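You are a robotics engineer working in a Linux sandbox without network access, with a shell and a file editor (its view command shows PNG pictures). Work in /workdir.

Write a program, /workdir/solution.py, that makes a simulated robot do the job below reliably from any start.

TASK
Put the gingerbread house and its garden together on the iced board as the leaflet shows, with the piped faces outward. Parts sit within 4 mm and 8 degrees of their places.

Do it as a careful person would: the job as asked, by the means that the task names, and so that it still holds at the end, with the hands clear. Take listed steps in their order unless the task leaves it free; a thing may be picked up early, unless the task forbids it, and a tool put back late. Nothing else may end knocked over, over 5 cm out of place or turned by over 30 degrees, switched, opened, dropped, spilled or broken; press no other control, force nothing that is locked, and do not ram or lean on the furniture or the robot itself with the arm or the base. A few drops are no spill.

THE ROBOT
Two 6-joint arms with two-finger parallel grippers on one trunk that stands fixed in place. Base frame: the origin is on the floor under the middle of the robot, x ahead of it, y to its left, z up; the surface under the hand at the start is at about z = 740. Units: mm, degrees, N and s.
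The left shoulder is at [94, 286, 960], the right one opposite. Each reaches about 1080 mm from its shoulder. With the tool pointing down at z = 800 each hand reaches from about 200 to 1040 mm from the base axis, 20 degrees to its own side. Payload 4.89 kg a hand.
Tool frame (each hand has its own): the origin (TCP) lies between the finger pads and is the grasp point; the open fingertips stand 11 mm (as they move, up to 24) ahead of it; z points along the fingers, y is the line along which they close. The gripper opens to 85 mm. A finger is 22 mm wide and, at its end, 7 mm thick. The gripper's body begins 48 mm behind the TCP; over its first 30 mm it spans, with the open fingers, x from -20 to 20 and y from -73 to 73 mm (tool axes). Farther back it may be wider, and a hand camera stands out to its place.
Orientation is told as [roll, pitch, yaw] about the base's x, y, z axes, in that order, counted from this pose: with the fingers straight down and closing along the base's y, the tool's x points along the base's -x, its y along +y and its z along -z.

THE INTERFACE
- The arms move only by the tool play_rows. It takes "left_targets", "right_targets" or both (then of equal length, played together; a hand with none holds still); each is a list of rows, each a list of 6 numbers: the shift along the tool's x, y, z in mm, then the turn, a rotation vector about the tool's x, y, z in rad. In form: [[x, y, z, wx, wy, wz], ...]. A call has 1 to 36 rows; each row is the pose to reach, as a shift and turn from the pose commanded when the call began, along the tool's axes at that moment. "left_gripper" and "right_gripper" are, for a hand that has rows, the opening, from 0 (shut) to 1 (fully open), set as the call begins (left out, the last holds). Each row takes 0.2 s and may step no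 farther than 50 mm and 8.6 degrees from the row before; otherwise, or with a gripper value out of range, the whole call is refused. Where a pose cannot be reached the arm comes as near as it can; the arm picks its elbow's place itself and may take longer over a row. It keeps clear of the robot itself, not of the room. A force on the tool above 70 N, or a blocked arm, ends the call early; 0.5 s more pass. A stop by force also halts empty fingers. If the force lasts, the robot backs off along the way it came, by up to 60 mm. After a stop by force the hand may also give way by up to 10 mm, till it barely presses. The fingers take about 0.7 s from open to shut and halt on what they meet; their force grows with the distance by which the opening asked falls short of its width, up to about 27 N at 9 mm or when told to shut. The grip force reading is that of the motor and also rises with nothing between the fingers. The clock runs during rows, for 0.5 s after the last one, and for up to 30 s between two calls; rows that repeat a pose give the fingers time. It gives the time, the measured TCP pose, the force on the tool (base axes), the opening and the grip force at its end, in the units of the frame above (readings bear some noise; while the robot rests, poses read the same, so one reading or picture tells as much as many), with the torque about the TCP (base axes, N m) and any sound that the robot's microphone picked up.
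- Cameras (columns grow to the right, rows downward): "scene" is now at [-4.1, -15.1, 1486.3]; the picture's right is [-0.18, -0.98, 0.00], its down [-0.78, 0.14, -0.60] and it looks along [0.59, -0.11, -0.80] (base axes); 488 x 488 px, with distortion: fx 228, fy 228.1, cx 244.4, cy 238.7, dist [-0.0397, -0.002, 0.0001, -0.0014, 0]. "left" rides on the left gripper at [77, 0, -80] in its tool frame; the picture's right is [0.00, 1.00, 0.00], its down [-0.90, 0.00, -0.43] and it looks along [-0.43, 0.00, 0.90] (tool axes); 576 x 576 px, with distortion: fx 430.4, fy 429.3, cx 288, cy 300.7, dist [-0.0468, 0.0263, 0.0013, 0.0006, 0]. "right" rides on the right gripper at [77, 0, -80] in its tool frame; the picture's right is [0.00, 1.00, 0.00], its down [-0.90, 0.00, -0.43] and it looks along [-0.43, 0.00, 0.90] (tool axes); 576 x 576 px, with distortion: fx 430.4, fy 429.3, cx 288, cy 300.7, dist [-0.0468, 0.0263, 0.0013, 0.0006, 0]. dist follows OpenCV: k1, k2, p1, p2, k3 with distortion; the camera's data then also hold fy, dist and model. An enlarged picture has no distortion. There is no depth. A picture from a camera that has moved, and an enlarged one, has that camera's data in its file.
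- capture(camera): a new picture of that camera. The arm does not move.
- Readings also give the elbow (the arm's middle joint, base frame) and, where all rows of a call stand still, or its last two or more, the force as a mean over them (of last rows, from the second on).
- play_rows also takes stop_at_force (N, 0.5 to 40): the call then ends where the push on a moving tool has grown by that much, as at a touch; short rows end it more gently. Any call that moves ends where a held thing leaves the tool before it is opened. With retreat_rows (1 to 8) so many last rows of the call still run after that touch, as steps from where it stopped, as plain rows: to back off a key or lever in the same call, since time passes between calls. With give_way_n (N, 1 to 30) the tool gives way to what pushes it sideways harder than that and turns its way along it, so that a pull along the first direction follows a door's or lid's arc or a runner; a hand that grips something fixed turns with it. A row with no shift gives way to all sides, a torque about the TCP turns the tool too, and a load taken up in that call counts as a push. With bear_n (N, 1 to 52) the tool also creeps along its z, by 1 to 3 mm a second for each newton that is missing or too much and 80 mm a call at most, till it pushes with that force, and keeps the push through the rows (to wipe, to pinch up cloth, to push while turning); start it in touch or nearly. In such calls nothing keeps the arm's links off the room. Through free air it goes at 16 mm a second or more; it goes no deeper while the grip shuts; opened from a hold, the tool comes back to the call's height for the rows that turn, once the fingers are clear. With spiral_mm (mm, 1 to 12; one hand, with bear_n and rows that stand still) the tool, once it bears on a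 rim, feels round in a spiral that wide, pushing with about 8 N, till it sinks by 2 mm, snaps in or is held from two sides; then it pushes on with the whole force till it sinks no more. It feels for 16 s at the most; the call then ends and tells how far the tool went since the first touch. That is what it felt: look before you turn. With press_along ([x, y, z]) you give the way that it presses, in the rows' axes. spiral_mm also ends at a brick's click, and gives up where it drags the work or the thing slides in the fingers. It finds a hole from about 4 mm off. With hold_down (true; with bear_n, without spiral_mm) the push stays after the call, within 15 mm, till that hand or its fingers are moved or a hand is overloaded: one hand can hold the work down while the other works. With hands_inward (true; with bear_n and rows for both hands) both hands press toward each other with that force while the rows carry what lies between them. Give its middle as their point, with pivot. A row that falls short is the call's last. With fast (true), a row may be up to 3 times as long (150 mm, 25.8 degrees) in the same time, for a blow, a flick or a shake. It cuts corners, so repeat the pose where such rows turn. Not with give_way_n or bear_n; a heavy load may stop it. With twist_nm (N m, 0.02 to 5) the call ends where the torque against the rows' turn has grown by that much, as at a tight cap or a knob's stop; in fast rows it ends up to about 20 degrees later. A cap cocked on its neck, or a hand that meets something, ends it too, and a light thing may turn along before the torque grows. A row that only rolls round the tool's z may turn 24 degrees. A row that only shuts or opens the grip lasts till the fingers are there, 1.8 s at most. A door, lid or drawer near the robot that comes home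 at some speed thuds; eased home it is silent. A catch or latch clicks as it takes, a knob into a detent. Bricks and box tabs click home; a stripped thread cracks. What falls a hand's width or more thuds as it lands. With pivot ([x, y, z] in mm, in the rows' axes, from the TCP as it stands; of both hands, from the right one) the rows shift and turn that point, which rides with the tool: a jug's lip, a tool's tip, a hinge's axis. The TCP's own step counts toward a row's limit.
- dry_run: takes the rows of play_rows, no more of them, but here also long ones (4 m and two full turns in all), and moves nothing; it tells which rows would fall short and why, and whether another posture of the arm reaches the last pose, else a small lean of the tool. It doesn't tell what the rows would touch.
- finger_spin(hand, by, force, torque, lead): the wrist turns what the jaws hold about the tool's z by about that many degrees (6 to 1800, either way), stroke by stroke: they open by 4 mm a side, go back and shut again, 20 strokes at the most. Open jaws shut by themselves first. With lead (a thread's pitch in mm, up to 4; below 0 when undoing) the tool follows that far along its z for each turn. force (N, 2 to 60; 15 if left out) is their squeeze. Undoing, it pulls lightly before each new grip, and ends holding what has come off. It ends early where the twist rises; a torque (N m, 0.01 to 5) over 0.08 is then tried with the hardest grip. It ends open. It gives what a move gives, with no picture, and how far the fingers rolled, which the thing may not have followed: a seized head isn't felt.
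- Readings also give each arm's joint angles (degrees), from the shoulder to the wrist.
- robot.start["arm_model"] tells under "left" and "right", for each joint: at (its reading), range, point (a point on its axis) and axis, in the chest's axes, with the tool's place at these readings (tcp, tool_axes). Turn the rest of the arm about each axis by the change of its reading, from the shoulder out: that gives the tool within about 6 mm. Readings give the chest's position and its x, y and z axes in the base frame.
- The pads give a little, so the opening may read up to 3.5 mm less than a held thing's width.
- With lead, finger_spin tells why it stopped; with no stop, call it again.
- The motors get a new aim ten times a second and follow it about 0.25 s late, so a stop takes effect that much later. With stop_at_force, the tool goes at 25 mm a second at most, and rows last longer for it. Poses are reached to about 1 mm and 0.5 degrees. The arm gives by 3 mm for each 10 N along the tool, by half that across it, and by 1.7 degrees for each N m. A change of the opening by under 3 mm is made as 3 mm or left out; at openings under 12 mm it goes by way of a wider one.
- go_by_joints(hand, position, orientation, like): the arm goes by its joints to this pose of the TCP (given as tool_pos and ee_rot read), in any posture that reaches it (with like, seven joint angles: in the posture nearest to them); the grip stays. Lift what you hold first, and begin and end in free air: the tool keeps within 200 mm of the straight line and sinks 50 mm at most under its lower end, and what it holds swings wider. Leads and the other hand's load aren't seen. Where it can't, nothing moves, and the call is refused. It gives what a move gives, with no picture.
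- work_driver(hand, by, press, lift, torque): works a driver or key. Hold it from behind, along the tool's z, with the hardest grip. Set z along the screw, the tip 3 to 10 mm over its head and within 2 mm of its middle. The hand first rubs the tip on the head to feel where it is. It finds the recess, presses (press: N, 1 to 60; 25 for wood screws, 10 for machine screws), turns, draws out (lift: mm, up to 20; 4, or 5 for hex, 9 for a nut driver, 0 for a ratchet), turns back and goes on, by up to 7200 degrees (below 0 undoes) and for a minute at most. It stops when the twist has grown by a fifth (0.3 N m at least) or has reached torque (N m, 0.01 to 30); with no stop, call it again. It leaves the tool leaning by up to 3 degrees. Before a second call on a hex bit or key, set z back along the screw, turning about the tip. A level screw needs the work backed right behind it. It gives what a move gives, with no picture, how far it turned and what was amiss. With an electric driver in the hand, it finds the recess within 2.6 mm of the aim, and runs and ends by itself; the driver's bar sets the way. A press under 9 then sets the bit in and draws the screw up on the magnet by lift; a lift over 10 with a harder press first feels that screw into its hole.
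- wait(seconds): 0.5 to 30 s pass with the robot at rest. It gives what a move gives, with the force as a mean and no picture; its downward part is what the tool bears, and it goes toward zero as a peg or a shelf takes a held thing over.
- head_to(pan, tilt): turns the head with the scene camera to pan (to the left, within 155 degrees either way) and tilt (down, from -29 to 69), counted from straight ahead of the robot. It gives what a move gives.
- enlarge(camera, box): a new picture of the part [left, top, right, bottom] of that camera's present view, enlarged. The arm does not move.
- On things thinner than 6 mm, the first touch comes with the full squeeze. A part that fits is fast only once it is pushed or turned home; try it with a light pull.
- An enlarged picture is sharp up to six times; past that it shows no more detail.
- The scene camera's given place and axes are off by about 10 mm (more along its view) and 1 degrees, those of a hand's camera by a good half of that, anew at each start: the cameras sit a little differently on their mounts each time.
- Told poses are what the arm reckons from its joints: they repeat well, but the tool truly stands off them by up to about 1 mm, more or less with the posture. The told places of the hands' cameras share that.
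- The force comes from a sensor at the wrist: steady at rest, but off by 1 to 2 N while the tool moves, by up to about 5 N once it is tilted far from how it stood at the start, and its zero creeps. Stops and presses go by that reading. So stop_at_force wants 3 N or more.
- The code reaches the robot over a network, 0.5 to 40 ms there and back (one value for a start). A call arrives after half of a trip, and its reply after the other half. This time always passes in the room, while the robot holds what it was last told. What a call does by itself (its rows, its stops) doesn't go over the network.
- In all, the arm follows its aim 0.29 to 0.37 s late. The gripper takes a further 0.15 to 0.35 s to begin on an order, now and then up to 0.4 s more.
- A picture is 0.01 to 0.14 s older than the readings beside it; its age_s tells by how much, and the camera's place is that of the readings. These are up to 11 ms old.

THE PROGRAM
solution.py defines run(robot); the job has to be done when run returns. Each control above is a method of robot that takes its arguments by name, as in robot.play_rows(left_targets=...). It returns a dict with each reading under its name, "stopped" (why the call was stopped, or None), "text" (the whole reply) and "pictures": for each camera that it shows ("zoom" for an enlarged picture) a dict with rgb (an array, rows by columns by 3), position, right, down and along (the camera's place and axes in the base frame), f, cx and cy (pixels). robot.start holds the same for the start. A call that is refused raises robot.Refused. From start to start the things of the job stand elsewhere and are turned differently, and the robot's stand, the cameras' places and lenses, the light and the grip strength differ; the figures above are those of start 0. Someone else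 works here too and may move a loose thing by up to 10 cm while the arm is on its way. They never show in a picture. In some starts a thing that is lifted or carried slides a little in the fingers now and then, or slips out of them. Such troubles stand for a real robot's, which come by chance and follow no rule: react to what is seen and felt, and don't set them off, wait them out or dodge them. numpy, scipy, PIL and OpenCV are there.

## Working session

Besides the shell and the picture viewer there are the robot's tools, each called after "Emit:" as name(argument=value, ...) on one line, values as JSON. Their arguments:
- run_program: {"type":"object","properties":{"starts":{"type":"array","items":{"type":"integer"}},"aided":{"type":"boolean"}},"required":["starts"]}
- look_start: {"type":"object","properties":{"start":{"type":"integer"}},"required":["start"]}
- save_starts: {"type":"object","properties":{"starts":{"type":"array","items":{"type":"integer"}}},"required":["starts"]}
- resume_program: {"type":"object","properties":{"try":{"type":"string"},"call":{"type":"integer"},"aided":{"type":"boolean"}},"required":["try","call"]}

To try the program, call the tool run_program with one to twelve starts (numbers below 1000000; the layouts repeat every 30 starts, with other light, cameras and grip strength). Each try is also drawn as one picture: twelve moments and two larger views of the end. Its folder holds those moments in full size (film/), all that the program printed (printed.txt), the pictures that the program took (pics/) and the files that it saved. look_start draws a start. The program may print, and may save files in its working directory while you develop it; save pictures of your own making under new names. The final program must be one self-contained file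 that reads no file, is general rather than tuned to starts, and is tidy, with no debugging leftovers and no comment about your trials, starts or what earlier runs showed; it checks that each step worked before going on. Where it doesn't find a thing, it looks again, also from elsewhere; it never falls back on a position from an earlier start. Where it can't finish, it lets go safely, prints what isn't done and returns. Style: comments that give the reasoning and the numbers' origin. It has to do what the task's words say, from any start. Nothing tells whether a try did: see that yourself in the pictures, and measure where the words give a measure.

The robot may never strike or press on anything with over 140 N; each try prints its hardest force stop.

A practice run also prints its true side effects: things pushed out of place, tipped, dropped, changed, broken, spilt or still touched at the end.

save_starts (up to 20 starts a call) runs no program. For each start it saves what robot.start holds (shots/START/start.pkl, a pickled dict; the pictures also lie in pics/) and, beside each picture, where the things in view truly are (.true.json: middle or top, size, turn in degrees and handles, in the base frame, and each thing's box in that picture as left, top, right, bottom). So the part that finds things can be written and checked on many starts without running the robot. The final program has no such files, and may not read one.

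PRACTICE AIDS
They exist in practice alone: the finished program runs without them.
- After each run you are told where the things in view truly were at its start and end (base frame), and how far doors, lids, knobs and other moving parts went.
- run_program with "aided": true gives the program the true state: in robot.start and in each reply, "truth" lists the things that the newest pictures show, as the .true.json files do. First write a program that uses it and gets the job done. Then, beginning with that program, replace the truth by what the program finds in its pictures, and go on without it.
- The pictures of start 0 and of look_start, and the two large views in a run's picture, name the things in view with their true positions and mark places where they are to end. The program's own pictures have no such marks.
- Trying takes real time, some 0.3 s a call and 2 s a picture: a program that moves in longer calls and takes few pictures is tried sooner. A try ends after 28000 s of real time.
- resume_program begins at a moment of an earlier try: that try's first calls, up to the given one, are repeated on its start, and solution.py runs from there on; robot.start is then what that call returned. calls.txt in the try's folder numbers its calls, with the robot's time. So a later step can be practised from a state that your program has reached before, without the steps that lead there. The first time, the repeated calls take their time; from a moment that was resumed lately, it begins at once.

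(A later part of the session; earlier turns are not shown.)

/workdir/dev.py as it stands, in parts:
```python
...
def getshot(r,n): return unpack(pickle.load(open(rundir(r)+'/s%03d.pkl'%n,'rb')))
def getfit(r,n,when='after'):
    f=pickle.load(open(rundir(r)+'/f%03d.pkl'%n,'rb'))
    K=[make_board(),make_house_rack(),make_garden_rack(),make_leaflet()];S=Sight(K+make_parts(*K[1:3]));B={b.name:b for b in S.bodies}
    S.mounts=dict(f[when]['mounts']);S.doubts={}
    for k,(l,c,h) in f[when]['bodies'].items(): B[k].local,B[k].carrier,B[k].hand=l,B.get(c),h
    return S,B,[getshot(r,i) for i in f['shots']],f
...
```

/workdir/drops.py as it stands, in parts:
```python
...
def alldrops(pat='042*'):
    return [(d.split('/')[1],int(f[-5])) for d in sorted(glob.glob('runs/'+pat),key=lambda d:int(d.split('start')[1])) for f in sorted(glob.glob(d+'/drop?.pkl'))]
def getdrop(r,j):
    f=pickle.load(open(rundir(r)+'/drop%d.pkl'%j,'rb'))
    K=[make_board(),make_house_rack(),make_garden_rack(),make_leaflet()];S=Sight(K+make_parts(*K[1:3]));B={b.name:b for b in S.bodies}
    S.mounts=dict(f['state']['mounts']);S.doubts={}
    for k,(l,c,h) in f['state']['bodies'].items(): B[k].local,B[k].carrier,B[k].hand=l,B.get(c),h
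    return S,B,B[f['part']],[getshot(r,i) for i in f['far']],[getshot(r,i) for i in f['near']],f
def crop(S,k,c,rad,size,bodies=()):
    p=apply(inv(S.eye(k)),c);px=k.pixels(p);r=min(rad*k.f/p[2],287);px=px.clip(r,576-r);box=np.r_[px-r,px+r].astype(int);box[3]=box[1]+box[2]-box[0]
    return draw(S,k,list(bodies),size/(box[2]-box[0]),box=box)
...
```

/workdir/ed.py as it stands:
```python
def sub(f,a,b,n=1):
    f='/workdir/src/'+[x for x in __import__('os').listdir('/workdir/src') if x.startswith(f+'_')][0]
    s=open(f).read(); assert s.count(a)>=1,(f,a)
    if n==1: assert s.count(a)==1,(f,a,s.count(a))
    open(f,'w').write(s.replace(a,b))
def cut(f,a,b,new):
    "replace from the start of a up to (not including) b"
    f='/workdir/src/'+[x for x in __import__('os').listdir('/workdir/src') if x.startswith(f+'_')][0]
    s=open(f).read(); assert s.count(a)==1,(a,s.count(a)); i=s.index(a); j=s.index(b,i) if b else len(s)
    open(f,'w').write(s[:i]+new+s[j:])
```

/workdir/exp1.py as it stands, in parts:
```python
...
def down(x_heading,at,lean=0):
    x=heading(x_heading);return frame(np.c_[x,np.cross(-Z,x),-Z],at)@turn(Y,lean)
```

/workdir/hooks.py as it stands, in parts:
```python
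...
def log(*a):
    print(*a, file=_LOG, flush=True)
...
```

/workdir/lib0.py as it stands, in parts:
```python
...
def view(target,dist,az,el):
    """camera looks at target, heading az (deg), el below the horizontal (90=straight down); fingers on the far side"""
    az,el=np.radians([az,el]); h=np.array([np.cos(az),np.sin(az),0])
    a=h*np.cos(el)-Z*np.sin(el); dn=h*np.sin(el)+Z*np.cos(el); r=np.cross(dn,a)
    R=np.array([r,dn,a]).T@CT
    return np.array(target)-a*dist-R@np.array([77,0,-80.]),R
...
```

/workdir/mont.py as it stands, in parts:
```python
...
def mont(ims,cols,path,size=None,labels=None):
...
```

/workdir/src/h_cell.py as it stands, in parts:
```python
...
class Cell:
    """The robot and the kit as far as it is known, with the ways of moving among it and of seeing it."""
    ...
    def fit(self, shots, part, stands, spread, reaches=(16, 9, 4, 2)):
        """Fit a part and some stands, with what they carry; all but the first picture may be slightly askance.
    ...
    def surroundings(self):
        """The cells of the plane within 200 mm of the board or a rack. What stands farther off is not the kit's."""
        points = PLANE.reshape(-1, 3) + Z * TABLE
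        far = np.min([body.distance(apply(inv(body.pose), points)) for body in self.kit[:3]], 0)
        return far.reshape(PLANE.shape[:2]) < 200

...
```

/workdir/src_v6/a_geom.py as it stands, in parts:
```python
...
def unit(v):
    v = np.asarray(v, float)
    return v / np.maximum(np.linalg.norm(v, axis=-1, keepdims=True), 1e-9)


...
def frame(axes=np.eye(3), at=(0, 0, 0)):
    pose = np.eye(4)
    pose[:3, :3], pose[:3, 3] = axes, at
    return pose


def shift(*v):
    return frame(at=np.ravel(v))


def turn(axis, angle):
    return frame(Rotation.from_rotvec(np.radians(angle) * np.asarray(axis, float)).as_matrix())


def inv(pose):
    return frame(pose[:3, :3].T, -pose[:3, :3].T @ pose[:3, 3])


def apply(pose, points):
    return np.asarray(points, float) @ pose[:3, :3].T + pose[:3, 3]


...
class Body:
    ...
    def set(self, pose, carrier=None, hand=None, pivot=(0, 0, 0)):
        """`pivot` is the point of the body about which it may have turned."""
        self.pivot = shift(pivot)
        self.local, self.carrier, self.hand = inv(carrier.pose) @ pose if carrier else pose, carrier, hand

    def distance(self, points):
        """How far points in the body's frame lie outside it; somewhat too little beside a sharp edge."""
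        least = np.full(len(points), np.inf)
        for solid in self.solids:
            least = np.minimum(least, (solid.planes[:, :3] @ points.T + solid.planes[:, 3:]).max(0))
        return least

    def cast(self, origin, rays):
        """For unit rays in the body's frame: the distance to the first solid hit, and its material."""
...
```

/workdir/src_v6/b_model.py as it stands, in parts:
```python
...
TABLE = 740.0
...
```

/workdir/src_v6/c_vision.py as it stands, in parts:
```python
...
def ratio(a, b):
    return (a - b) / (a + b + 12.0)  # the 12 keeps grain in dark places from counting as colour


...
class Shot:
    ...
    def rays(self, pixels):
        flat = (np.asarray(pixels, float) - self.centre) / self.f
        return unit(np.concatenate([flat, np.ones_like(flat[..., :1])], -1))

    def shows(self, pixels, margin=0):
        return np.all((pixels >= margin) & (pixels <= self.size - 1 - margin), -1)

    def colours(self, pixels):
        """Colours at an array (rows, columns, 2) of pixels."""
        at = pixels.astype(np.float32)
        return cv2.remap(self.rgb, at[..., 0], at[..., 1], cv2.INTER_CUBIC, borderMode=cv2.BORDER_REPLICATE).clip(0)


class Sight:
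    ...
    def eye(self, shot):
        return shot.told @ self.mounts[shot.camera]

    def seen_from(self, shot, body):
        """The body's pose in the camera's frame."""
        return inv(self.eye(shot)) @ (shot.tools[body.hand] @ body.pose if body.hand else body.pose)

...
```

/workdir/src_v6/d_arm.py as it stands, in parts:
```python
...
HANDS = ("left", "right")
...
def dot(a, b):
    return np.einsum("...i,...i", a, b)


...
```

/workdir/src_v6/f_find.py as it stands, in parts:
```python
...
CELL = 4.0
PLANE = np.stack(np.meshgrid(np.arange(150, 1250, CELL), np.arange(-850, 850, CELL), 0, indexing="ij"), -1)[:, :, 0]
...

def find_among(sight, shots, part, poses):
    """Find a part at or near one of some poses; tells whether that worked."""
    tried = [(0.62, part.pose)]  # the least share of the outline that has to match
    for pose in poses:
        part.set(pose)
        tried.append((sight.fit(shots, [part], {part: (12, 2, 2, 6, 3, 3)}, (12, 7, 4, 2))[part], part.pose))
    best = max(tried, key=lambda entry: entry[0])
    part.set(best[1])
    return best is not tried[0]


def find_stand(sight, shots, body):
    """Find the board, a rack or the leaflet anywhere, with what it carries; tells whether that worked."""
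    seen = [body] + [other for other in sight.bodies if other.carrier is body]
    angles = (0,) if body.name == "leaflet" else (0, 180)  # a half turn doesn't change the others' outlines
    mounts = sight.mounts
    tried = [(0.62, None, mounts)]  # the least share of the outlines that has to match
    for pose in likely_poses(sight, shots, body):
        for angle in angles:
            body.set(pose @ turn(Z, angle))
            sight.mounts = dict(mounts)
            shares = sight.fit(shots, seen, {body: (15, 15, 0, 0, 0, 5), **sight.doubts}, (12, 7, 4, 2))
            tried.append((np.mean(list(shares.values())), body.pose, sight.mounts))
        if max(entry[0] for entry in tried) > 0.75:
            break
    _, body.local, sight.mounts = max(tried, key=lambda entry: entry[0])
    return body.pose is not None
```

View /workdir/pics/a.png

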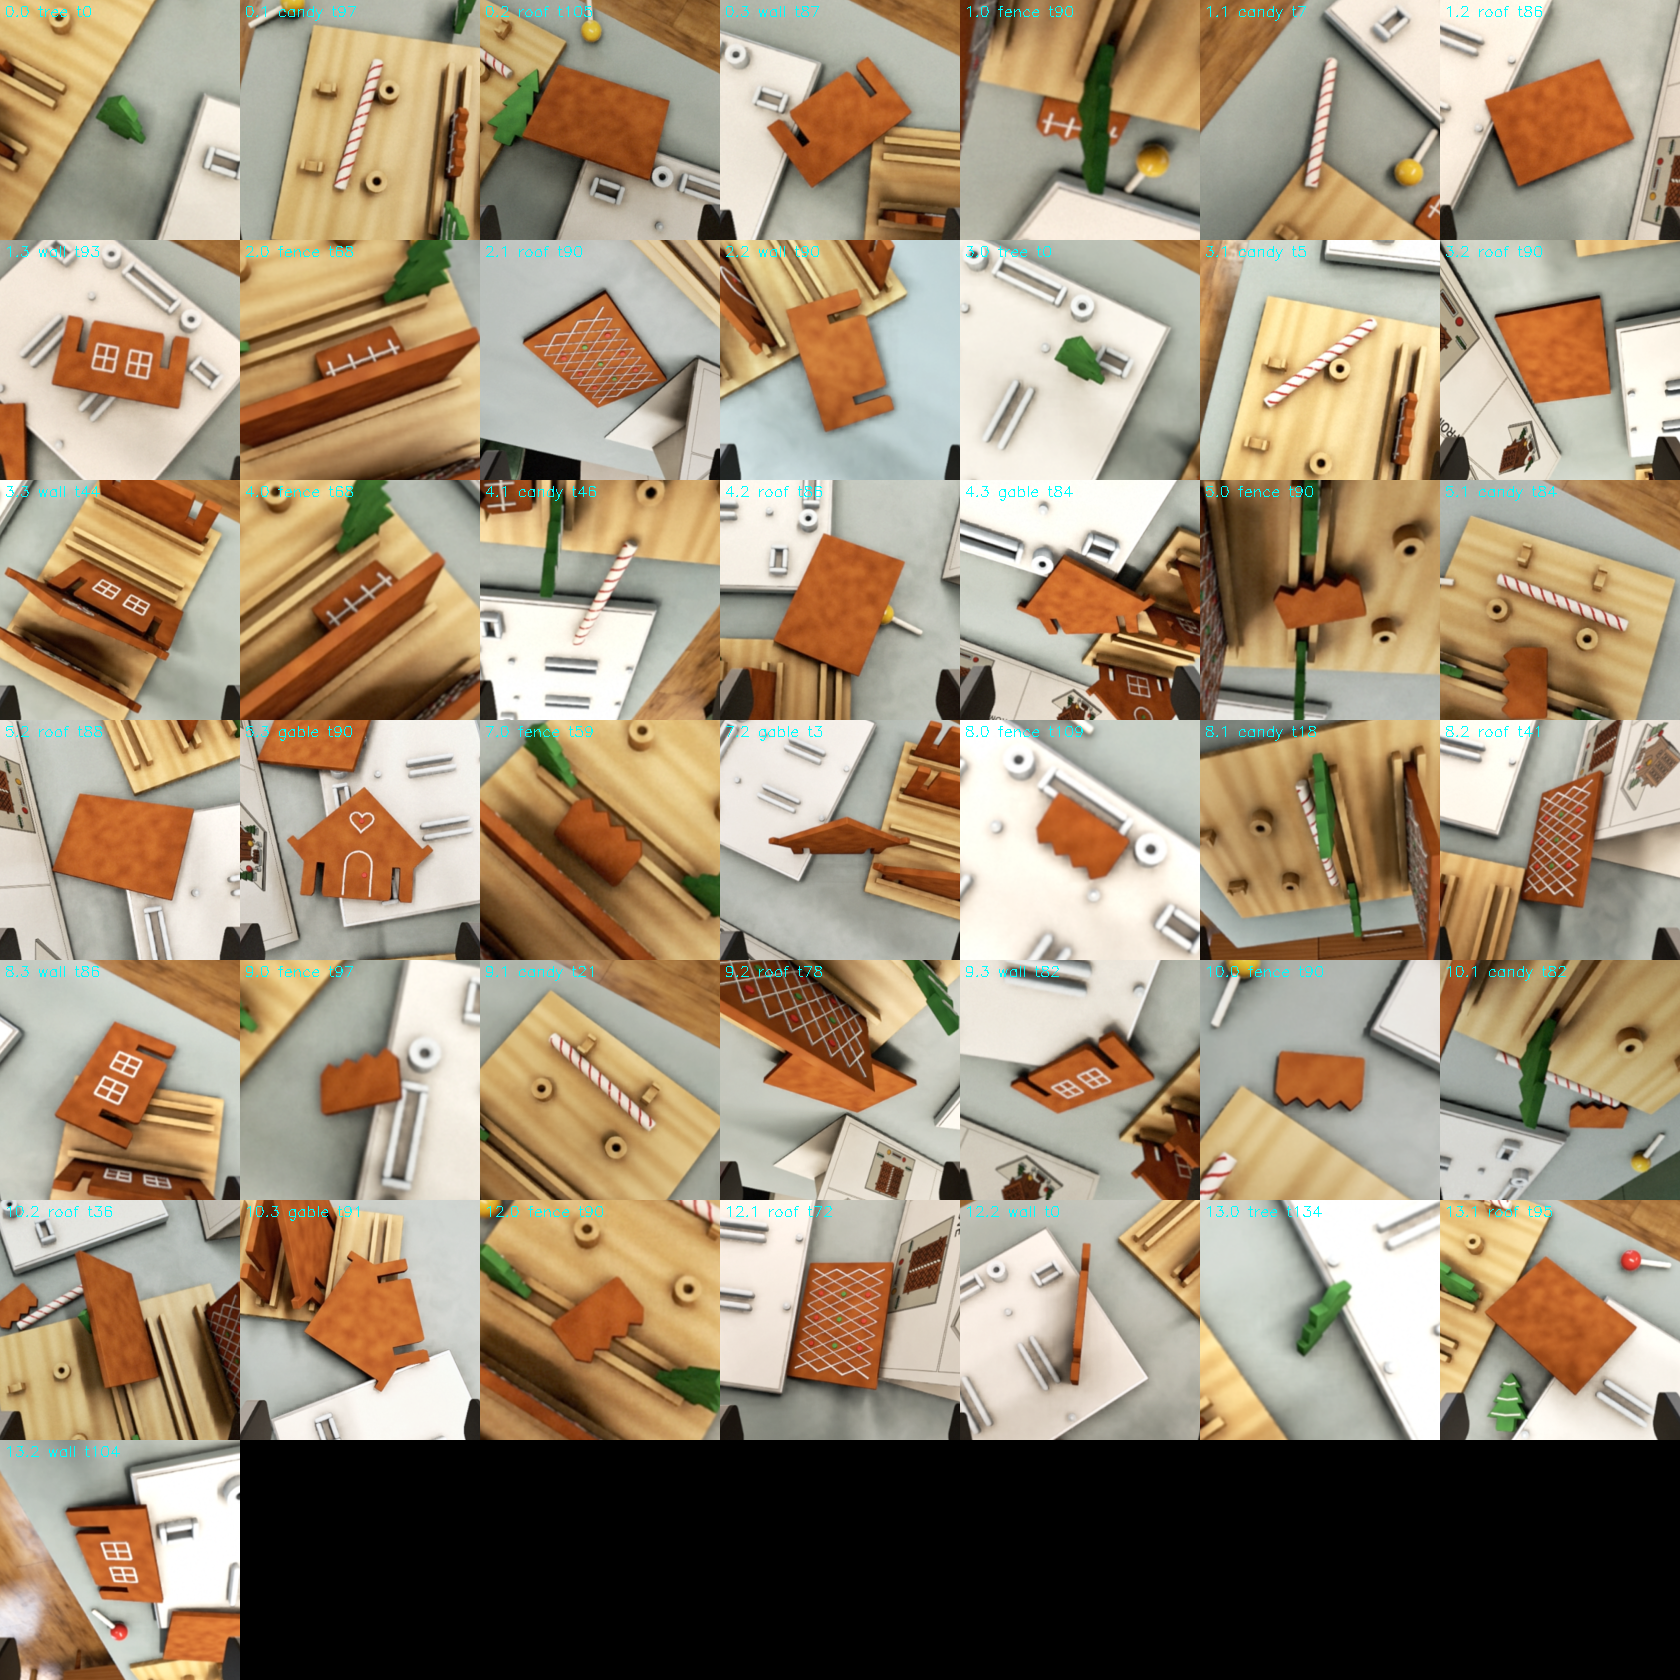

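```bash
cd /workdir && export OMP_NUM_THREADS=1 OPENBLAS_NUM_THREADS=1 && cat > t.py <<'E'
from drops import *
for r,j in [d for d in alldrops() if d[1]==0]:
    S,B,p,far,near,f=getdrop(r,j);out=[]
    for cam in HANDS:
        V=collections.defaultdict(list)
        for k in [k for k in far+near if k.camera==cam][::2]:
            px=np.stack(np.meshgrid(np.arange(0,576,4),np.arange(0,576,4)),-1);t=time.time()
            d,m=S.cast(k,k.rays(px.reshape(-1,2)));m=m.reshape(144,144);c=k.rgb[::4,::4];t=time.time()-t
            for name in('biscuit','wood','green','sugar'):
                mk=cv2.erode((m==name).astype('u1'),np.ones((3,3) if name!='sugar' else (1,1),'u1'))>0;V[name]+=list(c[mk])
        q=lambda n,fn,ps:np.percentile(fn(np.array(V[n])),ps).round(2) if V[n] else '-'
        rg=lambda c:ratio(c[:,0],c[:,1]);red=lambda c:(c[:,0]-2*c[:,1]+c[:,2])/(c.sum(1)+30)
        print(r[9:],cam[0],'rg: bis',q('biscuit',rg,[15,30,50]),'wood',q('wood',rg,[50,90,97]),'green',q('green',rg,[50,80]),'| red: bis',q('biscuit',red,[15,30,50]),'wood',q('wood',red,[50,90,97]),'sugar',q('sugar',red,[20,50,90]))
E
python3 t.py
```

```text
0 l rg: bis [0.13 0.32 0.41] wood [0.1  0.22 0.26] green [-0.31 -0.3 ] | red: bis [0.04 0.12 0.18] wood [-0.05  0.    0.03] sugar [-0.02 -0.01  0.18]
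0 r rg: bis [0.4  0.42 0.44] wood [0.14 0.2  0.22] green - | red: bis [0.16 0.18 0.21] wood [-0.04  0.01  0.02] sugar [-0.    0.01  0.04]
1 l rg: bis [0.36 0.42 0.44] wood [0.12 0.18 0.23] green [-0.31 -0.3 ] | red: bis [0.15 0.18 0.22] wood [-0.05 -0.01  0.  ] sugar [-0.02 -0.01  0.03]
1 r rg: bis [0.26 0.41 0.44] wood [0.17 0.23 0.32] green [-0.37 -0.3 ] | red: bis [0.1  0.18 0.21] wood [-0.01  0.02  0.09] sugar [-0.01  0.01  0.13]
2 l rg: bis [0.22 0.35 0.42] wood [0.14 0.23 0.33] green [-0.37 -0.33] | red: bis [0.09 0.15 0.19] wood [-0.03  0.02  0.13] sugar [-0.01  0.    0.07]
2 r rg: bis [0.37 0.39 0.42] wood [0.09 0.15 0.19] green [-0.36 -0.35] | red: bis [0.14 0.16 0.19] wood [-0.06 -0.03 -0.02] sugar [-0.02 -0.    0.01]
3 l rg: bis [0.36 0.39 0.42] wood [0.11 0.18 0.23] green [-0.33 -0.32] | red: bis [0.14 0.17 0.19] wood [-0.06 -0.01  0.01] sugar [-0.03 -0.01  0.03]
3 r rg: bis [0.4  0.42 0.44] wood [0.14 0.22 0.26] green [-0.32 -0.31] | red: bis [0.17 0.19 0.21] wood [-0.04  0.01  0.03] sugar [-0.01  0.    0.04]
4 l rg: bis [0.41 0.42 0.44] wood [0.14 0.21 0.25] green [-0.3 -0.3] | red: bis [0.18 0.2  0.21] wood [-0.04  0.01  0.03] sugar [0.   0.01 0.04]
4 r rg: bis [0.3  0.4  0.42] wood [0.13 0.24 0.38] green [-0.33 -0.31] | red: bis [0.12 0.17 0.2 ] wood [-0.04  0.02  0.16] sugar [-0.01  0.01  0.07]
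5 l rg: bis [0.42 0.44 0.45] wood [0.13 0.27 0.37] green [-0.28 -0.28] | red: bis [0.19 0.21 0.22] wood [-0.04  0.05  0.15] sugar [-0.01  0.    0.04]
5 r rg: bis [0.23 0.37 0.43] wood [0.14 0.25 0.37] green [-0.36 -0.31] | red: bis [0.1  0.16 0.2 ] wood [-0.03  0.04  0.15] sugar [-0.01  0.01  0.11]
7 l rg: bis [0.17 0.32 0.43] wood [0.11 0.22 0.37] green [-0.35 -0.31] | red: bis [0.07 0.14 0.2 ] wood [-0.04  0.02  0.15] sugar [-0.01  0.01  0.07]
7 r rg: bis [0.41 0.43 0.45] wood [0.14 0.23 0.41] green [-0.32 -0.31] | red: bis [0.18 0.2  0.22] wood [-0.03  0.02  0.18] sugar [0.01 0.02 0.04]
8 l rg: bis [0.4  0.41 0.44] wood [0.12 0.17 0.21] green [-0.33 -0.32] | red: bis [0.17 0.18 0.21] wood [-0.04 -0.01  0.  ] sugar [-0.01 -0.    0.03]
8 r rg: bis [0.39 0.42 0.44] wood [0.15 0.2  0.25] green [-0.33 -0.32] | red: bis [0.17 0.19 0.21] wood [-0.02  0.01  0.03] sugar [-0.    0.01  0.04]
9 l rg: bis [0.41 0.43 0.45] wood [0.12 0.19 0.25] green [-0.32 -0.32] | red: bis [0.18 0.19 0.22] wood [-0.05 -0.01  0.01] sugar [0.   0.01 0.04]
9 r rg: bis [0.4  0.42 0.44] wood [0.12 0.19 0.23] green [-0.31 -0.3 ] | red: bis [0.17 0.19 0.21] wood [-0.05 -0.01  0.01] sugar [-0.01  0.    0.09]
10 l rg: bis [0.24 0.32 0.41] wood [0.11 0.2  0.26] green [-0.33 -0.23] | red: bis [0.11 0.15 0.2 ] wood [-0.04  0.01  0.04] sugar [-0.    0.01  0.15]
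10 r rg: bis [0.31 0.38 0.4 ] wood [0.08 0.17 0.25] green [-0.33 -0.32] | red: bis [0.12 0.15 0.18] wood [-0.06 -0.01  0.02] sugar [-0.01  0.01  0.05]
12 l rg: bis [0.23 0.34 0.44] wood [0.13 0.27 0.39] green [-0.32 -0.27] | red: bis [0.09 0.15 0.22] wood [-0.03  0.04  0.16] sugar [-0.    0.01  0.07]
12 r rg: bis [0.42 0.44 0.46] wood [0.15 0.24 0.38] green [-0.29 -0.28] | red: bis [0.19 0.21 0.23] wood [-0.02  0.03  0.16] sugar [-0.01  0.01  0.04]
13 l rg: bis [0.4  0.42 0.44] wood [0.11 0.18 0.23] green [-0.3 -0.3] | red: bis [0.17 0.19 0.21] wood [-0.05 -0.01  0.01] sugar [0.   0.01 0.04]
13 r rg: bis [0.38 0.41 0.43] wood [0.11 0.2  0.26] green [-0.32 -0.31] | red: bis [0.16 0.18 0.2 ] wood [-0.05  0.    0.03] sugar [-0.01  0.    0.04]
```

```bash
cd /workdir && export OMP_NUM_THREADS=1 OPENBLAS_NUM_THREADS=1 && python3 - <<'E'
from ed import *
cut('f','def find_among(','def find_stand(','''class Traces:
    """Where a shot shows a material's colour that the known bodies don't account for (1), and where it doesn't (-1)."""

    def __init__(self, sight, shot, material):
        self.shot, self.eye = shot, sight.eye(shot)
        red, green, blue = np.moveaxis(shot.rgb, 2, 0)
        scale = shot.f / (self.eye[2, 3] - TABLE)  # pixels to the mm, roughly

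        def patch(mm):
            return cv2.getStructuringElement(cv2.MORPH_ELLIPSE, [int(mm * scale / 2) * 2 + 1] * 2)

        # The limits lie midway between the materials' hues and those of wood in shade.
        if material == "sugar":  # only its thin red stripes tell it from icing; they run 14 mm apart
            hue = cv2.morphologyEx((red - 2 * green + blue) / (red + green + blue + 30), cv2.MORPH_TOPHAT, patch(7))
            hue, alike, bridge = (hue - 0.03) / 0.02, ("biscuit", "red"), 16
        else:
            hue = (ratio(red, green) - 0.32 if material == "biscuit" else ratio(green, red) - 0.17) / 0.06
            alike, bridge = (material, "red"), 7
        whole = cv2.morphologyEx(hue.clip(-1, 1), cv2.MORPH_CLOSE, patch(bridge))
        self.piping = (whole > 0.5) & (hue < -1)
        columns, rows = (np.arange(1, size, 3) for size in shot.size)
        depth, hit = sight.cast(shot, shot.rays(np.stack(np.meshgrid(columns, rows), -1).reshape(-1, 2)))
        known, depth = (np.kron(v.reshape(len(rows), -1), np.ones((3, 3)))[:shot.size[1], :shot.size[0]]
                        for v in (np.isin(hit, alike), np.minimum(depth, 9999)))
        self.known = cv2.dilate(known, patch(7)) > 0
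        self.signs, self.depth = np.where(self.known, np.minimum(whole, 0), whole), cv2.erode(depth, patch(3))

    def at(self, points, values):
        """The values of a map at points of the base frame; 0 where a point is hidden or out of view."""
        seen = apply(inv(self.eye), points).astype(np.float32)
        pixels = self.shot.pixels(seen).round().astype(int)
        column, row = np.moveaxis(pixels.clip(0, self.shot.size - 1), -1, 0)
        return values[row, column] * (self.shot.shows(pixels, 8) & (dot(seen, seen) < (self.depth[row, column] + 4) ** 2))


def inner_points(part, spacing, inset=0.0):
    """A grid on the part's middle plane."""
    xs, zs = (np.arange(-100, 130, spacing) + spacing / 3 for _ in range(2))
    grid = np.stack(np.meshgrid(xs, 0, zs), -1).reshape(-1, 3)
    return grid[np.max([part.distance(grid + inset * way) for way in (X, -X, Z, -Z)], 0) <= 0]


def likely_place(traces, part, area):
    """Where most of a part's colour is unaccounted for, in an area of the plane."""
    heights = np.array([6, 16, 28, 45, 70])
    scores = np.zeros((len(heights), *area.shape), np.float32)
    for score, height in zip(scores, heights):
        points = PLANE[area] + Z * (TABLE + height)
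        score[area] = (sum(trace.at(points, trace.signs) for trace in traces) - 0.5).clip(0)
        score[:] = cv2.GaussianBlur(score, (0, 0), part.radius / 3 / CELL)
    k, i, j = np.unravel_index(scores.argmax(), scores.shape)
    return PLANE[i, j] + Z * (TABLE + heights[k])


def covering_poses(traces, part, place):
    """Poses near a place in which a part covers the traces best, found by a random search that narrows down."""
    rng, flat = np.random.default_rng(0), part.kind != "candy"
    points = inner_points(part, part.radius / 12 if flat else 3) - part.middle

    def cover(turns, middles):
        spread = points @ turns.as_matrix().transpose(0, 2, 1) + middles[:, None]
        total = np.minimum(spread[..., 2].min(1) - TABLE, 0) / 10
        for trace in traces:  # each view counts by the area that the part has in it
            facing = np.abs(dot(turns.apply(Y), unit(middles - trace.eye[:3, 3]))) + 0.15 if flat else 1
            total = total + trace.at(spread, trace.signs).mean(1) * facing
        return total

    turns, middles = Rotation.random(600, rng), place + rng.normal(0, 0.2 * part.radius, (600, 3))
    scores = cover(turns, middles)
    for count, step in ((300, 0.2), (120, 0.12), (50, 0.07), (25, 0.04), (25, 0.02)):
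        best = np.argsort(-scores)[:count]
        turns, middles, scores = turns[best], middles[best], scores[best]
        for _ in range(25):
            size = step * rng.random((count, 1)) * 2
            new = (Rotation.from_rotvec(size * rng.normal(size=(count, 3))) * turns,
                   middles + size * part.radius * 0.6 * rng.normal(size=(count, 3)))
            tried = cover(*new)
            better = tried > scores
            turns[better], middles[better], scores[better] = new[0][better], new[1][better], tried[better]
    poses = []
    for k in np.argsort(-scores):
        pose = frame(turns[k].as_matrix(), middles[k]) @ shift(-part.middle)
        if all(pose[:3, 2 * flat] @ other[:3, 2 * flat] < 0.94 for other in poses):
            poses.append(pose)
    return poses[:4]


def find_fallen(sight, shots, traces, part, place):
    """Find a biscuit or the candy stick near a place, however it lies; tells whether that worked."""
    poses, tried = covering_poses(traces, part, place), []
    poses.append(poses[0] @ shift(part.middle) @ turn(Y, 180) @ shift(-part.middle))  # that covers nearly the same
    for pose in poses:
        part.set(pose, pivot=part.middle)
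        share = sight.fit(shots, [part], {part: (4, 4, 4, 6, 6, 6)}, (8, 5, 3, 2))[part]
        signs = np.array([trace.at(apply(part.pose, inner_points(part, 3)), trace.signs) for trace in traces])
        tried.append((share + signs.sum() / max(np.abs(signs).sum(), signs.shape[1]), part.pose))
    score, pose = max(tried, key=lambda entry: entry[0])
    # The outline doesn't tell which way the piped face looks; piping covers at least 3% of that face.
    points, piped = inner_points(part, 1.5, 4), 0
    for trace in traces if part.kind != "candy" else ():
        facing = unit(apply(pose, part.middle) - trace.eye[:3, 3]) @ pose[:3, 1]
        face = apply(pose, points - Y * 3.5 * np.sign(facing))
        piped += facing ** 3 * trace.at(face, trace.piping - 0.012).sum()
    part.set(pose @ turn(Z, 180 * (piped < 0)) if score > 1.2 else None)
    part.debug = [round(t[0], 2) for t in tried], piped
    return part.pose is not None


''')
E
cat > tf.py <<'E'
# tf.py k n : offline test of the fallen-part finder on every n-th run
from drops import *
kk,nn=int(sys.argv[1]),int(sys.argv[2]);pat=sys.argv[3] if len(sys.argv)>3 else '042*'
runs=sorted({r for r,j in alldrops(pat)});res={}
for r in runs[kk::nn]:
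    prev={}
    for _,j in [d for d in alldrops(pat) if d[0]==r]:
        S,B,p,far,near,f=getdrop(r,j);t=time.time()
        for n,v in prev.items(): B[n].set(v)
        c=Cell.__new__(Cell);c.kit=S.bodies[:4];T=np.array(f['truth'][0]['centre'])
        tr=[Traces(S,k,p.materials[0]) for k in far];pl=likely_place(tr,p,c.surroundings());t1=time.time()-t
        e0=np.linalg.norm(pl-T)
        tr+=[Traces(S,k,p.materials[0]) for k in near]
        ok=find_fallen(S,far+near,tr,p,pl if e0<60 else T);prev[p.name]=p.pose;res[r,j]=dict(prev)
        print(r[9:],j,p.name,'coarse %.0f'%e0,ok,(apply(p.pose,p.middle)-T).round(1) if ok else '',*p.debug[0],'piped %.1f'%p.debug[1],'up' if ok and p.pose[2,1]<0 else 'down','%.0f %.0fs'%(t1,time.time()-t),flush=True)
pickle.dump(res,open('found%d.pkl'%kk,'wb'))
E
python3 tf.py 0 2 > o1.txt 2>&1 & python3 tf.py 1 2 > o2.txt 2>&1; wait; cat o1.txt o2.txt
```

```text
0 0 tall tree coarse 16 True [ 1.3  1.3 -1.3] 1.85 1.34 1.21 1.35 piped 1.1 up 1 4s
0 1 candy stick coarse 191 True [0.8 1.3 3.1] 1.43 1.42 1.46 piped 0.0 up 1 4s
0 2 left roof coarse 5 True [ 1.3  1.8 -0.2] 1.88 1.88 1.88 piped -205.8 down 1 5s
0 3 right wall coarse 9 True [ 0.9  0.4 -0.9] 1.71 1.45 1.45 piped -145.8 down 1 5s
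10 0 fence coarse 7 True [-0.6 -0.2 -0.5] 1.52 1.25 1.25 piped 32.2 down 1 5s
10 1 candy stick coarse 461 True [-0.3  0.4  0.4] 1.38 1.38 1.38 piped 0.0 up 1 4s
10 2 right roof coarse 30 True [-0.6 -0.6 -0.8] 1.56 1.56 1.55 piped -96.0 down 1 5s
10 3 window gable coarse 39 True [ 0.7 -0.4 -0.9] 1.45 0.68 0.7 0.6 0.12 piped -217.4 down 1 6s
13 0 short tree coarse 6 True [ 0.4  0.2 -1.3] 1.85 1.61 1.45 1.49 piped 1.8 down 2 5s
13 1 right roof coarse 23 True [-0.2  1.6 -1.9] 1.85 1.85 1.85 piped -210.9 down 1 5s
13 2 right wall coarse 32 True [ 0.7  0.6 -0.3] 1.36 1.08 0.9 0.7 1.08 piped -469.2 up 1 5s
3 0 tall tree coarse 15 True [ 1.1  1.8 -2.1] 1.85 1.37 1.24 piped -6.7 up 1 4s
3 1 candy stick coarse 8 True [-0.6  1.1 -1.5] 1.48 1.51 1.5 piped 0.0 up 1 4s
3 2 left roof coarse 19 True [ 0.3  1.2 -1.9] 1.88 1.88 1.88 piped -262.0 down 1 5s
3 3 left wall coarse 49 True [0.9 0.5 0.3] 1.04 1.43 0.96 1.64 0.96 piped -198.5 up 1 5s
5 0 fence coarse 3 True [-0.7 -1.6 -0.9] 1.78 1.59 1.59 piped -32.3 down 1 5s
5 1 candy stick coarse 28 True [-0.1 -0.7  0. ] 1.46 1.47 1.44 piped 0.0 up 1 4s
5 2 left roof coarse 23 True [-0.3 -1.4 -0.5] 1.83 1.82 1.82 piped -284.8 down 1 5s
5 3 door gable coarse 15 True [-1.  -0.8 -0.4] 1.58 1.59 0.72 0.52 0.25 piped 63.6 down 1 7s
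8 0 fence coarse 5 True [ 0.9  0.9 -1. ] 1.53 1.31 1.52 1.31 piped -33.0 down 1 5s
8 1 candy stick coarse 716 True [ 0.3  1.3 -1.1] 1.42 1.45 1.41 piped 0.0 down 1 4s
8 2 left roof coarse 43 False  1.0 0.72 1.0 0.82 1.0 piped 1633.7 down 1 6s
8 3 right wall coarse 34 True [ 1.2  0.5 -0.6] 1.34 1.15 1.15 piped -486.6 up 1 5s
1 0 fence coarse 13 True [ 0.4 23.  -0.3] 1.16 1.1 0.5 0.59 1.31 piped -8.8 down 1 6s
1 1 candy stick coarse 143 False  0.92 0.42 0.91 piped 0.0 down 1 4s
1 2 left roof coarse 10 True [-0.2 -1.3 -1.3] 1.89 1.89 1.89 piped 270.6 down 1 5s
1 3 left wall coarse 33 True [ 0.6 -1.7 -0.9] 1.43 1.19 1.18 1.18 piped 223.4 up 1 5s
12 0 fence coarse 7 True [-0.5  0.2 -0.9] 1.82 1.62 1.63 piped 27.1 down 1 5s
12 1 left roof coarse 41 True [-0.2 -0.4 -1.1] 1.35 1.35 0.83 0.77 1.35 piped -1793.4 up 1 6s
12 2 right wall coarse 19 True [ 0.7 -0.2 -1.1] 1.75 1.57 1.46 1.55 piped 13.1 up 1 6s
2 0 fence coarse 276 True [-1.4 -0.5 -1.7] 1.34 1.25 1.26 piped -104.1 up 1 5s
2 1 left roof coarse 42 False  1.13 1.12 0.01 -0.63 1.12 piped 777.2 down 1 5s
2 2 left wall coarse 636 False  -0.16 -0.29 -0.16 -0.28 -0.17 piped -0.9 down 1 5s
4 0 fence coarse 14 True [-0.   0.7 -0.7] 1.49 1.27 1.34 1.37 piped 106.9 up 1 5s
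4 1 candy stick coarse 344 False  1.04 1.04 0.72 0.54 1.01 piped 0.0 down 1 4s
4 2 left roof coarse 9 True [ 0.6  0.2 -1.1] 1.81 1.81 1.81 piped 249.8 down 1 5s
4 3 door gable coarse 15 True [-0.2  0.5 -1.1] 1.8 0.97 0.88 0.41 piped 223.9 down 1 5s
7 0 fence coarse 9 True [ 0.5  0.7 -1.1] 1.65 1.58 1.26 piped 22.0 down 1 5s
7 2 door gable coarse 7 True [ 1.1 -0.4 -2.3] 1.8 1.34 1.33 1.17 1.12 piped -55.0 up 1 6s
9 0 fence coarse 3 True [-0.7  0.8 -1.2] 1.68 1.5 1.49 piped 29.3 down 1 6s
9 1 candy stick coarse 382 False  0.92 1.07 0.94 0.93 piped 0.0 down 2 4s
9 2 left roof coarse 16 True [-0.9 -0.5 -0.2] 1.78 1.77 1.76 piped -302.6 down 1 5s
9 3 right wall coarse 39 True [-0.6  1.  -0.6] 1.35 0.97 0.97 piped -200.5 up 1 5s
```

```bash
cd /workdir && export OMP_NUM_THREADS=1 OPENBLAS_NUM_THREADS=1 && cat > vm.py <<'E'
from drops import *
ims=[];lab=[]
for a in sys.argv[1:]:
    s,j=a.split('.');r='042_start'+s;S,B,p,far,near,f=getdrop(r,int(j));T=np.array(f['truth'][0]['centre'])
    vis=lambda k:k.shows(k.pixels(apply(inv(S.eye(k)),T)),40)
    for k in [[k for k in far if vis(k)][0],near[1]]:
        t=Traces(S,k,p.materials[0]);ims.append(crop(S,k,T,40+p.radius,200));k.rgb=np.stack([(t.signs+1)*127,(t.signs+1)*127*(1-t.piping),t.known*255.],-1).astype('f4');ims.append(crop(S,k,T,40+p.radius,200));lab+=[a,'']
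mont(ims,8,'pics/a.png',200,lab)
E
python3 vm.py 5.3 8.2 2.1 1.0 2.2 4.1 1.1 9.1 8.1 3.0
```

```text
(no output)
```

View /workdir/pics/a.png

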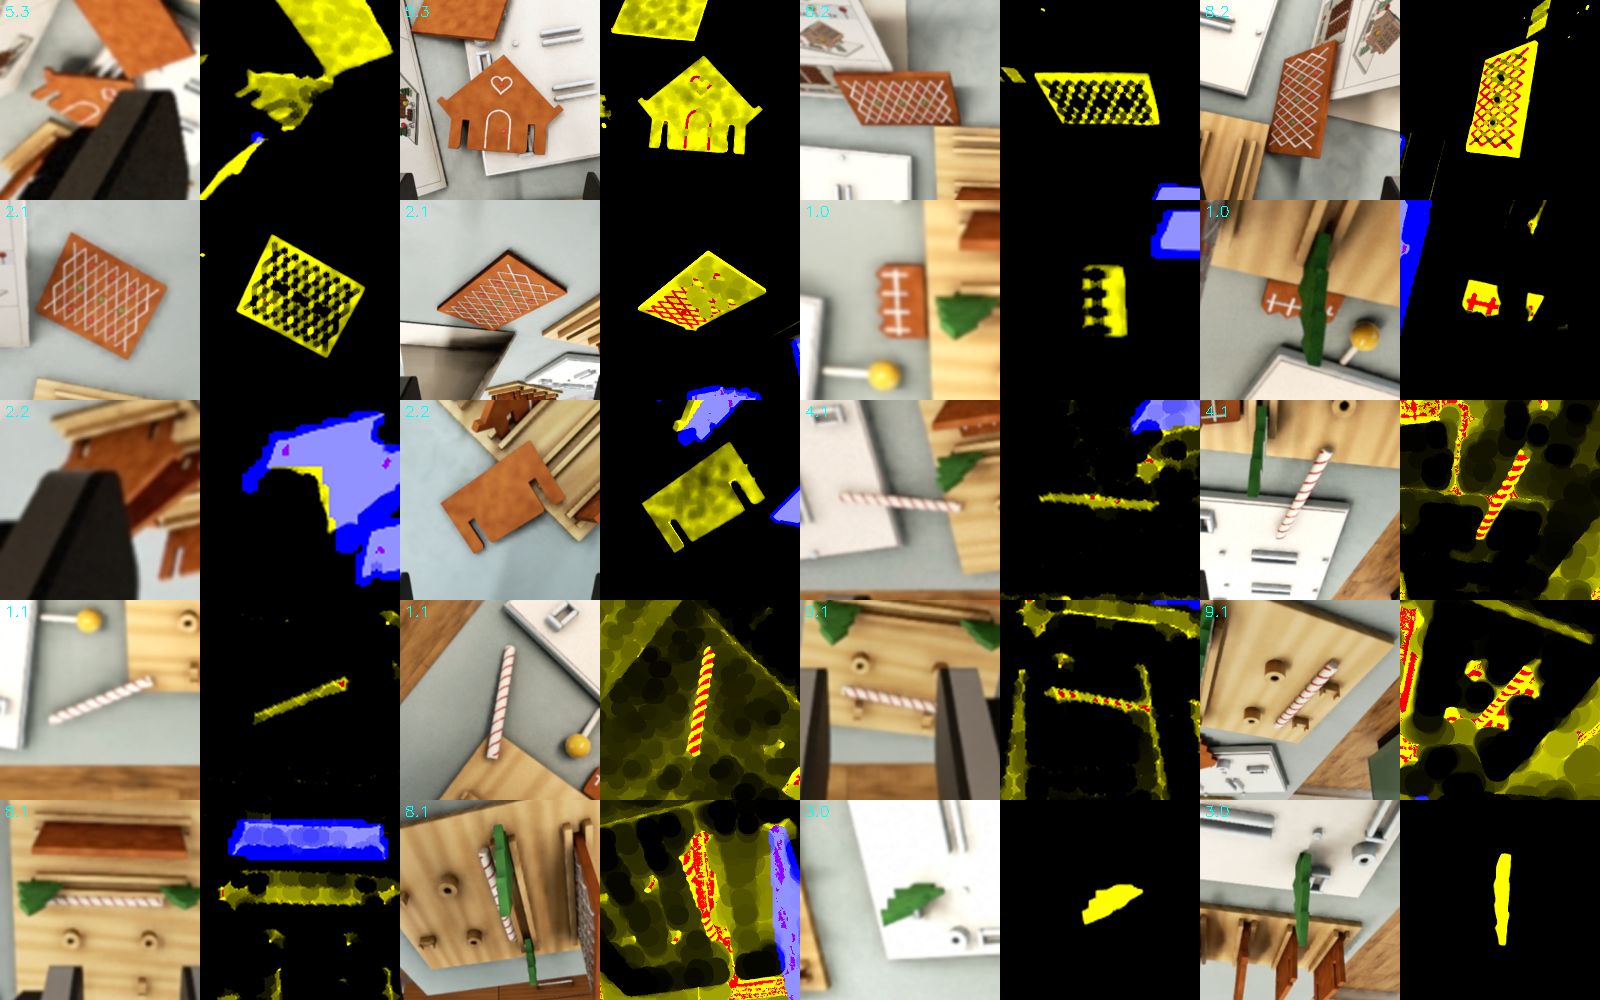

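```bash
cd /workdir && export OMP_NUM_THREADS=1 OPENBLAS_NUM_THREADS=1 && python3 - <<'E'
from ed import *
cut('f','''        # The limits lie midway between''','''        columns, rows = (np.arange(1''','''        redness = red - 2 * green + blue  # about nothing on white, grey and wood
        if material == "sugar":  # a narrow pale band, which its stripes make redder than what lies on either side
            band = cv2.morphologyEx(cv2.GaussianBlur(redness, (0, 0), 2 * scale), cv2.MORPH_TOPHAT, patch(22))
            hue = np.minimum((band - 5) / 4, (blue - 0.55 * red) / 15)
        elif material == "biscuit":  # it comes to 0.12 or more, and wood in shade to 0.03
            hue = (redness / (red + green + blue + 30) - 0.07) / 0.035
        else:
            hue = (ratio(green, red) - 0.14) / 0.06
        whole = cv2.morphologyEx(hue.clip(-1, 1), cv2.MORPH_CLOSE, patch(7))  # over the piping
        self.piping = cv2.morphologyEx(np.log(blue + 25), cv2.MORPH_TOPHAT, patch(7)) > 0.3
''')
sub('f','np.isin(hit, alike)','np.isin(hit, ("green",) if material == "green" else ("biscuit", "red"))')
sub('f','[int(mm * scale / 2) * 2 + 1] * 2','[int(mm * scale / 2) * 2 + 3] * 2')
sub('f','trace.piping - 0.012','(trace.piping - 0.02) * (trace.signs > 0)')
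sub('f','self.depth = np.where(self.known, np.minimum(whole, 0), whole), cv2.erode(depth, patch(3))','self.depth = np.where(self.known, np.minimum(whole, 0), whole), cv2.erode(depth, patch(2))')
sub('f','cv2.dilate(known, patch(7))','cv2.dilate(known, patch(5))')
E
python3 tf.py 0 2 > o1.txt 2>&1 & python3 tf.py 1 2 > o2.txt 2>&1; wait; cat o1.txt o2.txt | cut -c1-110; python3 vm.py 4.1 1.1 9.1 8.1 0.1 10.1
```

```text
0 0 tall tree coarse 29 True [ 1.3  1.3 -1.4] 1.86 1.23 1.39 1.86 1.38 piped -1.7 up 1 4s
0 1 candy stick coarse 2 True [0.8 1.2 3.1] 1.9 1.91 1.91 piped 0.0 down 1 4s
0 2 left roof coarse 9 True [ 1.3  1.8 -0.2] 1.91 1.91 1.91 piped 342.7 down 1 5s
0 3 right wall coarse 2 True [ 0.9  0.4 -0.9] 1.83 1.63 1.63 piped 239.7 down 1 5s
10 0 fence coarse 4 True [-0.6 -0.1 -0.5] 1.87 1.59 1.6 piped 53.6 down 1 5s
10 1 candy stick coarse 1 True [-0.4  0.3  0.6] 1.75 1.76 1.75 piped 0.0 up 1 4s
10 2 right roof coarse 25 True [-0.6 -0.6 -0.8] 1.75 1.75 1.75 piped 151.5 down 1 5s
10 3 window gable coarse 11 True [ 0.6 -0.4 -0.9] 1.78 1.18 1.13 0.69 piped 345.1 down 1 5s
13 0 short tree coarse 6 True [ 0.5  0.1 -1.3] 1.86 1.78 1.64 1.43 piped -3.0 down 1 5s
13 1 right roof coarse 20 True [-0.2  1.6 -1.9] 1.9 1.9 1.9 piped -347.7 down 1 5s
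13 2 right wall coarse 11 True [ 0.7  0.6 -0.3] 1.91 1.7 1.7 piped -1143.4 up 1 5s
3 0 tall tree coarse 15 True [ 1.1  1.8 -2.2] 1.86 1.3 1.26 piped 11.4 up 1 4s
3 1 candy stick coarse 18 True [-0.5  1.1 -1.4] 1.93 1.93 1.93 piped 0.0 up 1 3s
3 2 left roof coarse 8 True [ 0.3  1.2 -1.9] 1.95 1.95 1.95 piped 436.5 down 1 5s
3 3 left wall coarse 46 True [ 8.   0.4 -8.3] 1.18 1.55 0.63 0.76 1.1 piped 140.3 up 1 5s
5 0 fence coarse 3 True [-0.7 -1.6 -0.9] 1.83 1.65 1.65 piped -53.7 down 1 5s
5 1 candy stick coarse 1 True [-0.2 -0.6  0.2] 1.94 1.94 1.94 piped 0.0 down 1 4s
5 2 left roof coarse 14 True [-0.3 -1.4 -0.5] 1.88 1.87 1.88 piped 474.9 down 1 5s
5 3 door gable coarse 17 True [-1.  -0.8 -0.5] 1.87 1.12 1.07 0.66 piped -1339.7 up 1 6s
8 0 fence coarse 5 True [ 0.9  0.9 -0.8] 1.81 1.54 1.55 piped -54.5 down 1 5s
8 1 candy stick coarse 10 True [ 0.4  1.3 -1.1] 1.87 1.87 1.87 piped 0.0 down 2 4s
8 2 left roof coarse 13 True [ 0.1  0.2 -1.6] 1.85 1.85 1.85 piped -3703.4 up 1 5s
8 3 right wall coarse 18 True [ 1.2  0.5 -0.6] 1.76 1.6 1.6 piped -1095.4 up 1 5s
1 0 fence coarse 9 True [ 0.2 -0.5  1.2] 1.85 1.67 1.67 piped 921.6 up 1 5s
1 1 candy stick coarse 14 True [-0.2 -1.6 -0.7] 1.95 1.95 1.95 piped 0.0 down 1 4s
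1 2 left roof coarse 7 True [-0.2 -1.3 -1.3] 1.94 1.94 1.94 piped -451.0 down 1 5s
1 3 left wall coarse 13 True [ 0.6 -1.8 -0.9] 1.9 1.69 1.7 piped 1559.4 up 1 5s
12 0 fence coarse 7 True [-0.5  0.2 -0.9] 1.86 1.65 1.67 piped -45.0 down 1 5s
12 1 left roof coarse 6 True [-0.2 -0.4 -1.1] 1.86 1.86 1.86 piped 7572.6 up 1 5s
12 2 right wall coarse 10 True [ 0.7 -0.2 -1. ] 1.92 1.75 1.76 piped -46.8 up 1 5s
2 0 fence coarse 13 True [-1.5 -0.6 -1.6] 1.69 1.59 1.64 piped -156.4 up 1 5s
2 1 left roof coarse 13 True [-2.1 -1.3 -1.1] 1.93 1.94 1.94 piped -7008.9 up 1 5s
2 2 left wall coarse 13 True [-0.1 -0.1 -0.5] 1.8 1.46 1.46 piped -219.2 down 1 4s
4 0 fence coarse 12 True [-0.6  0.6 -3. ] 1.74 1.63 1.65 1.64 piped 414.5 up 1 5s
4 1 candy stick coarse 25 True [-0.3 -2.   1.3] 1.66 1.65 1.66 piped 0.0 down 1 4s
4 2 left roof coarse 9 True [ 0.6  0.2 -1.1] 1.85 1.87 1.86 piped 416.2 down 1 5s
4 3 door gable coarse 14 True [-0.2  0.5 -1.1] 1.87 1.14 0.59 piped -365.3 down 1 5s
7 0 fence coarse 9 True [ 0.7  0.7 -1. ] 1.65 1.33 1.29 piped 36.0 down 1 5s
7 2 door gable coarse 7 True [ 1.1 -0.4 -2.3] 1.88 1.49 1.44 1.3 1.18 piped -44.4 up 1 6s
9 0 fence coarse 3 True [-0.7  0.7 -1.2] 1.83 1.65 1.66 piped 49.0 down 1 5s
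9 1 candy stick coarse 25 True [ 0.3 -0.6  0.7] 1.95 1.94 1.92 piped 0.0 down 1 4s
9 2 left roof coarse 4 True [-0.9 -0.5 -0.2] 1.85 1.85 1.85 piped -504.0 down 1 5s
9 3 right wall coarse 15 True [-0.6  1.  -0.6] 1.87 1.59 1.59 piped 2119.0 up 1 5s
```

View /workdir/pics/a.png

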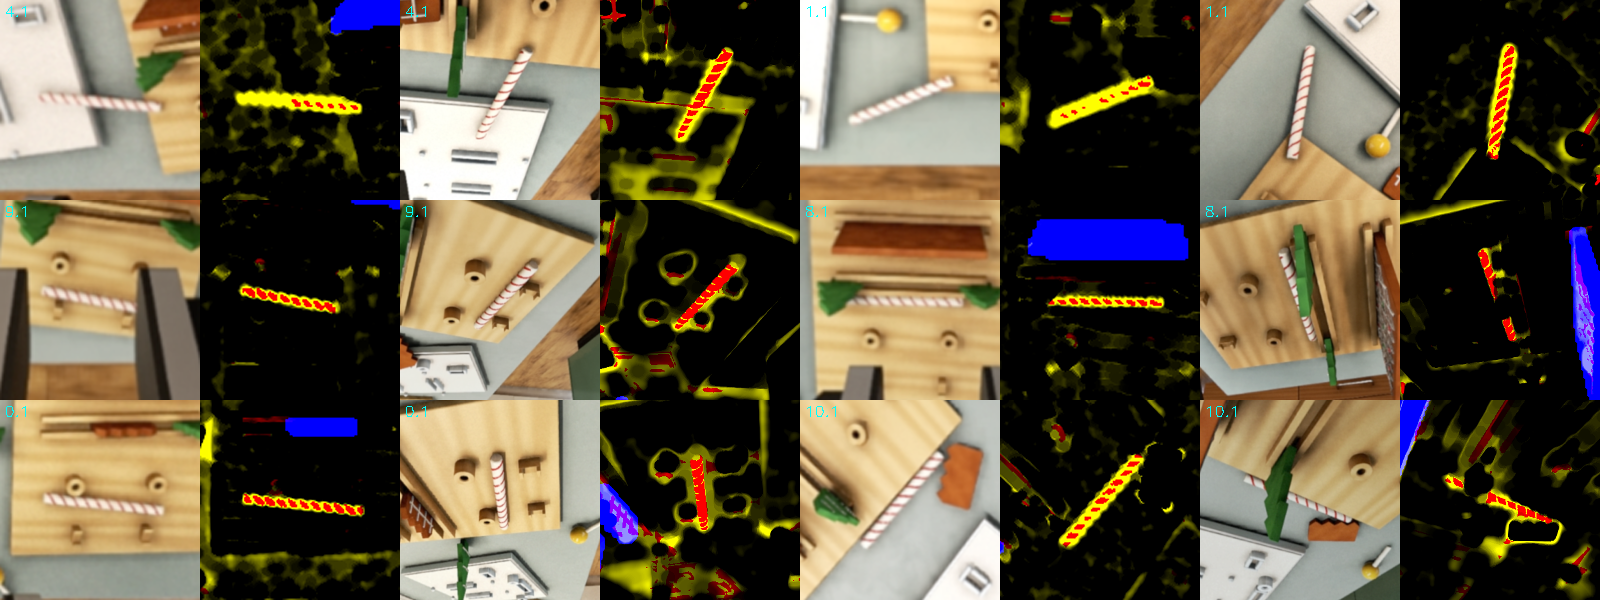

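```bash
cd /workdir && export OMP_NUM_THREADS=1 OPENBLAS_NUM_THREADS=1 && cat > t.py <<'E'
from drops import *
ims=[];lab=[]
for r in('042_start0','042_start3','042_start8'):
    S,B,sh,f=getfit(r,1);sh=[getshot(r,i) for i in f['shots']]
    for n in('right roof','left roof','tall tree'):
        p=B[n];c=apply(p.pose,p.middle)
        def q(k):
            v=c-S.eye(k)[:3,3];d=np.linalg.norm(v)
            pts=apply(S.seen_from(k,p),inner_points(p,8));vis=np.mean((S.cast(k,unit(pts))[0]>np.linalg.norm(pts,axis=1)-15)&k.shows(k.pixels(pts),5))
            return unit(v)@p.pose[:3,1]/d*vis**2
        k=max(sh,key=q);g=np.stack(np.broadcast_arrays(np.arange(-75,75,.5)[None],-3.5,np.arange(122,-28,-.5)[:,None]),-1)
        ims.append((255*(k.colours(k.pixels(apply(S.seen_from(k,p),g))).clip(0,255)/255)**.6).astype('u1'));lab.append(n)
mont(ims,5,'pics/a.png',300,lab)
E
python3 t.py
```

```text
(no output)
```

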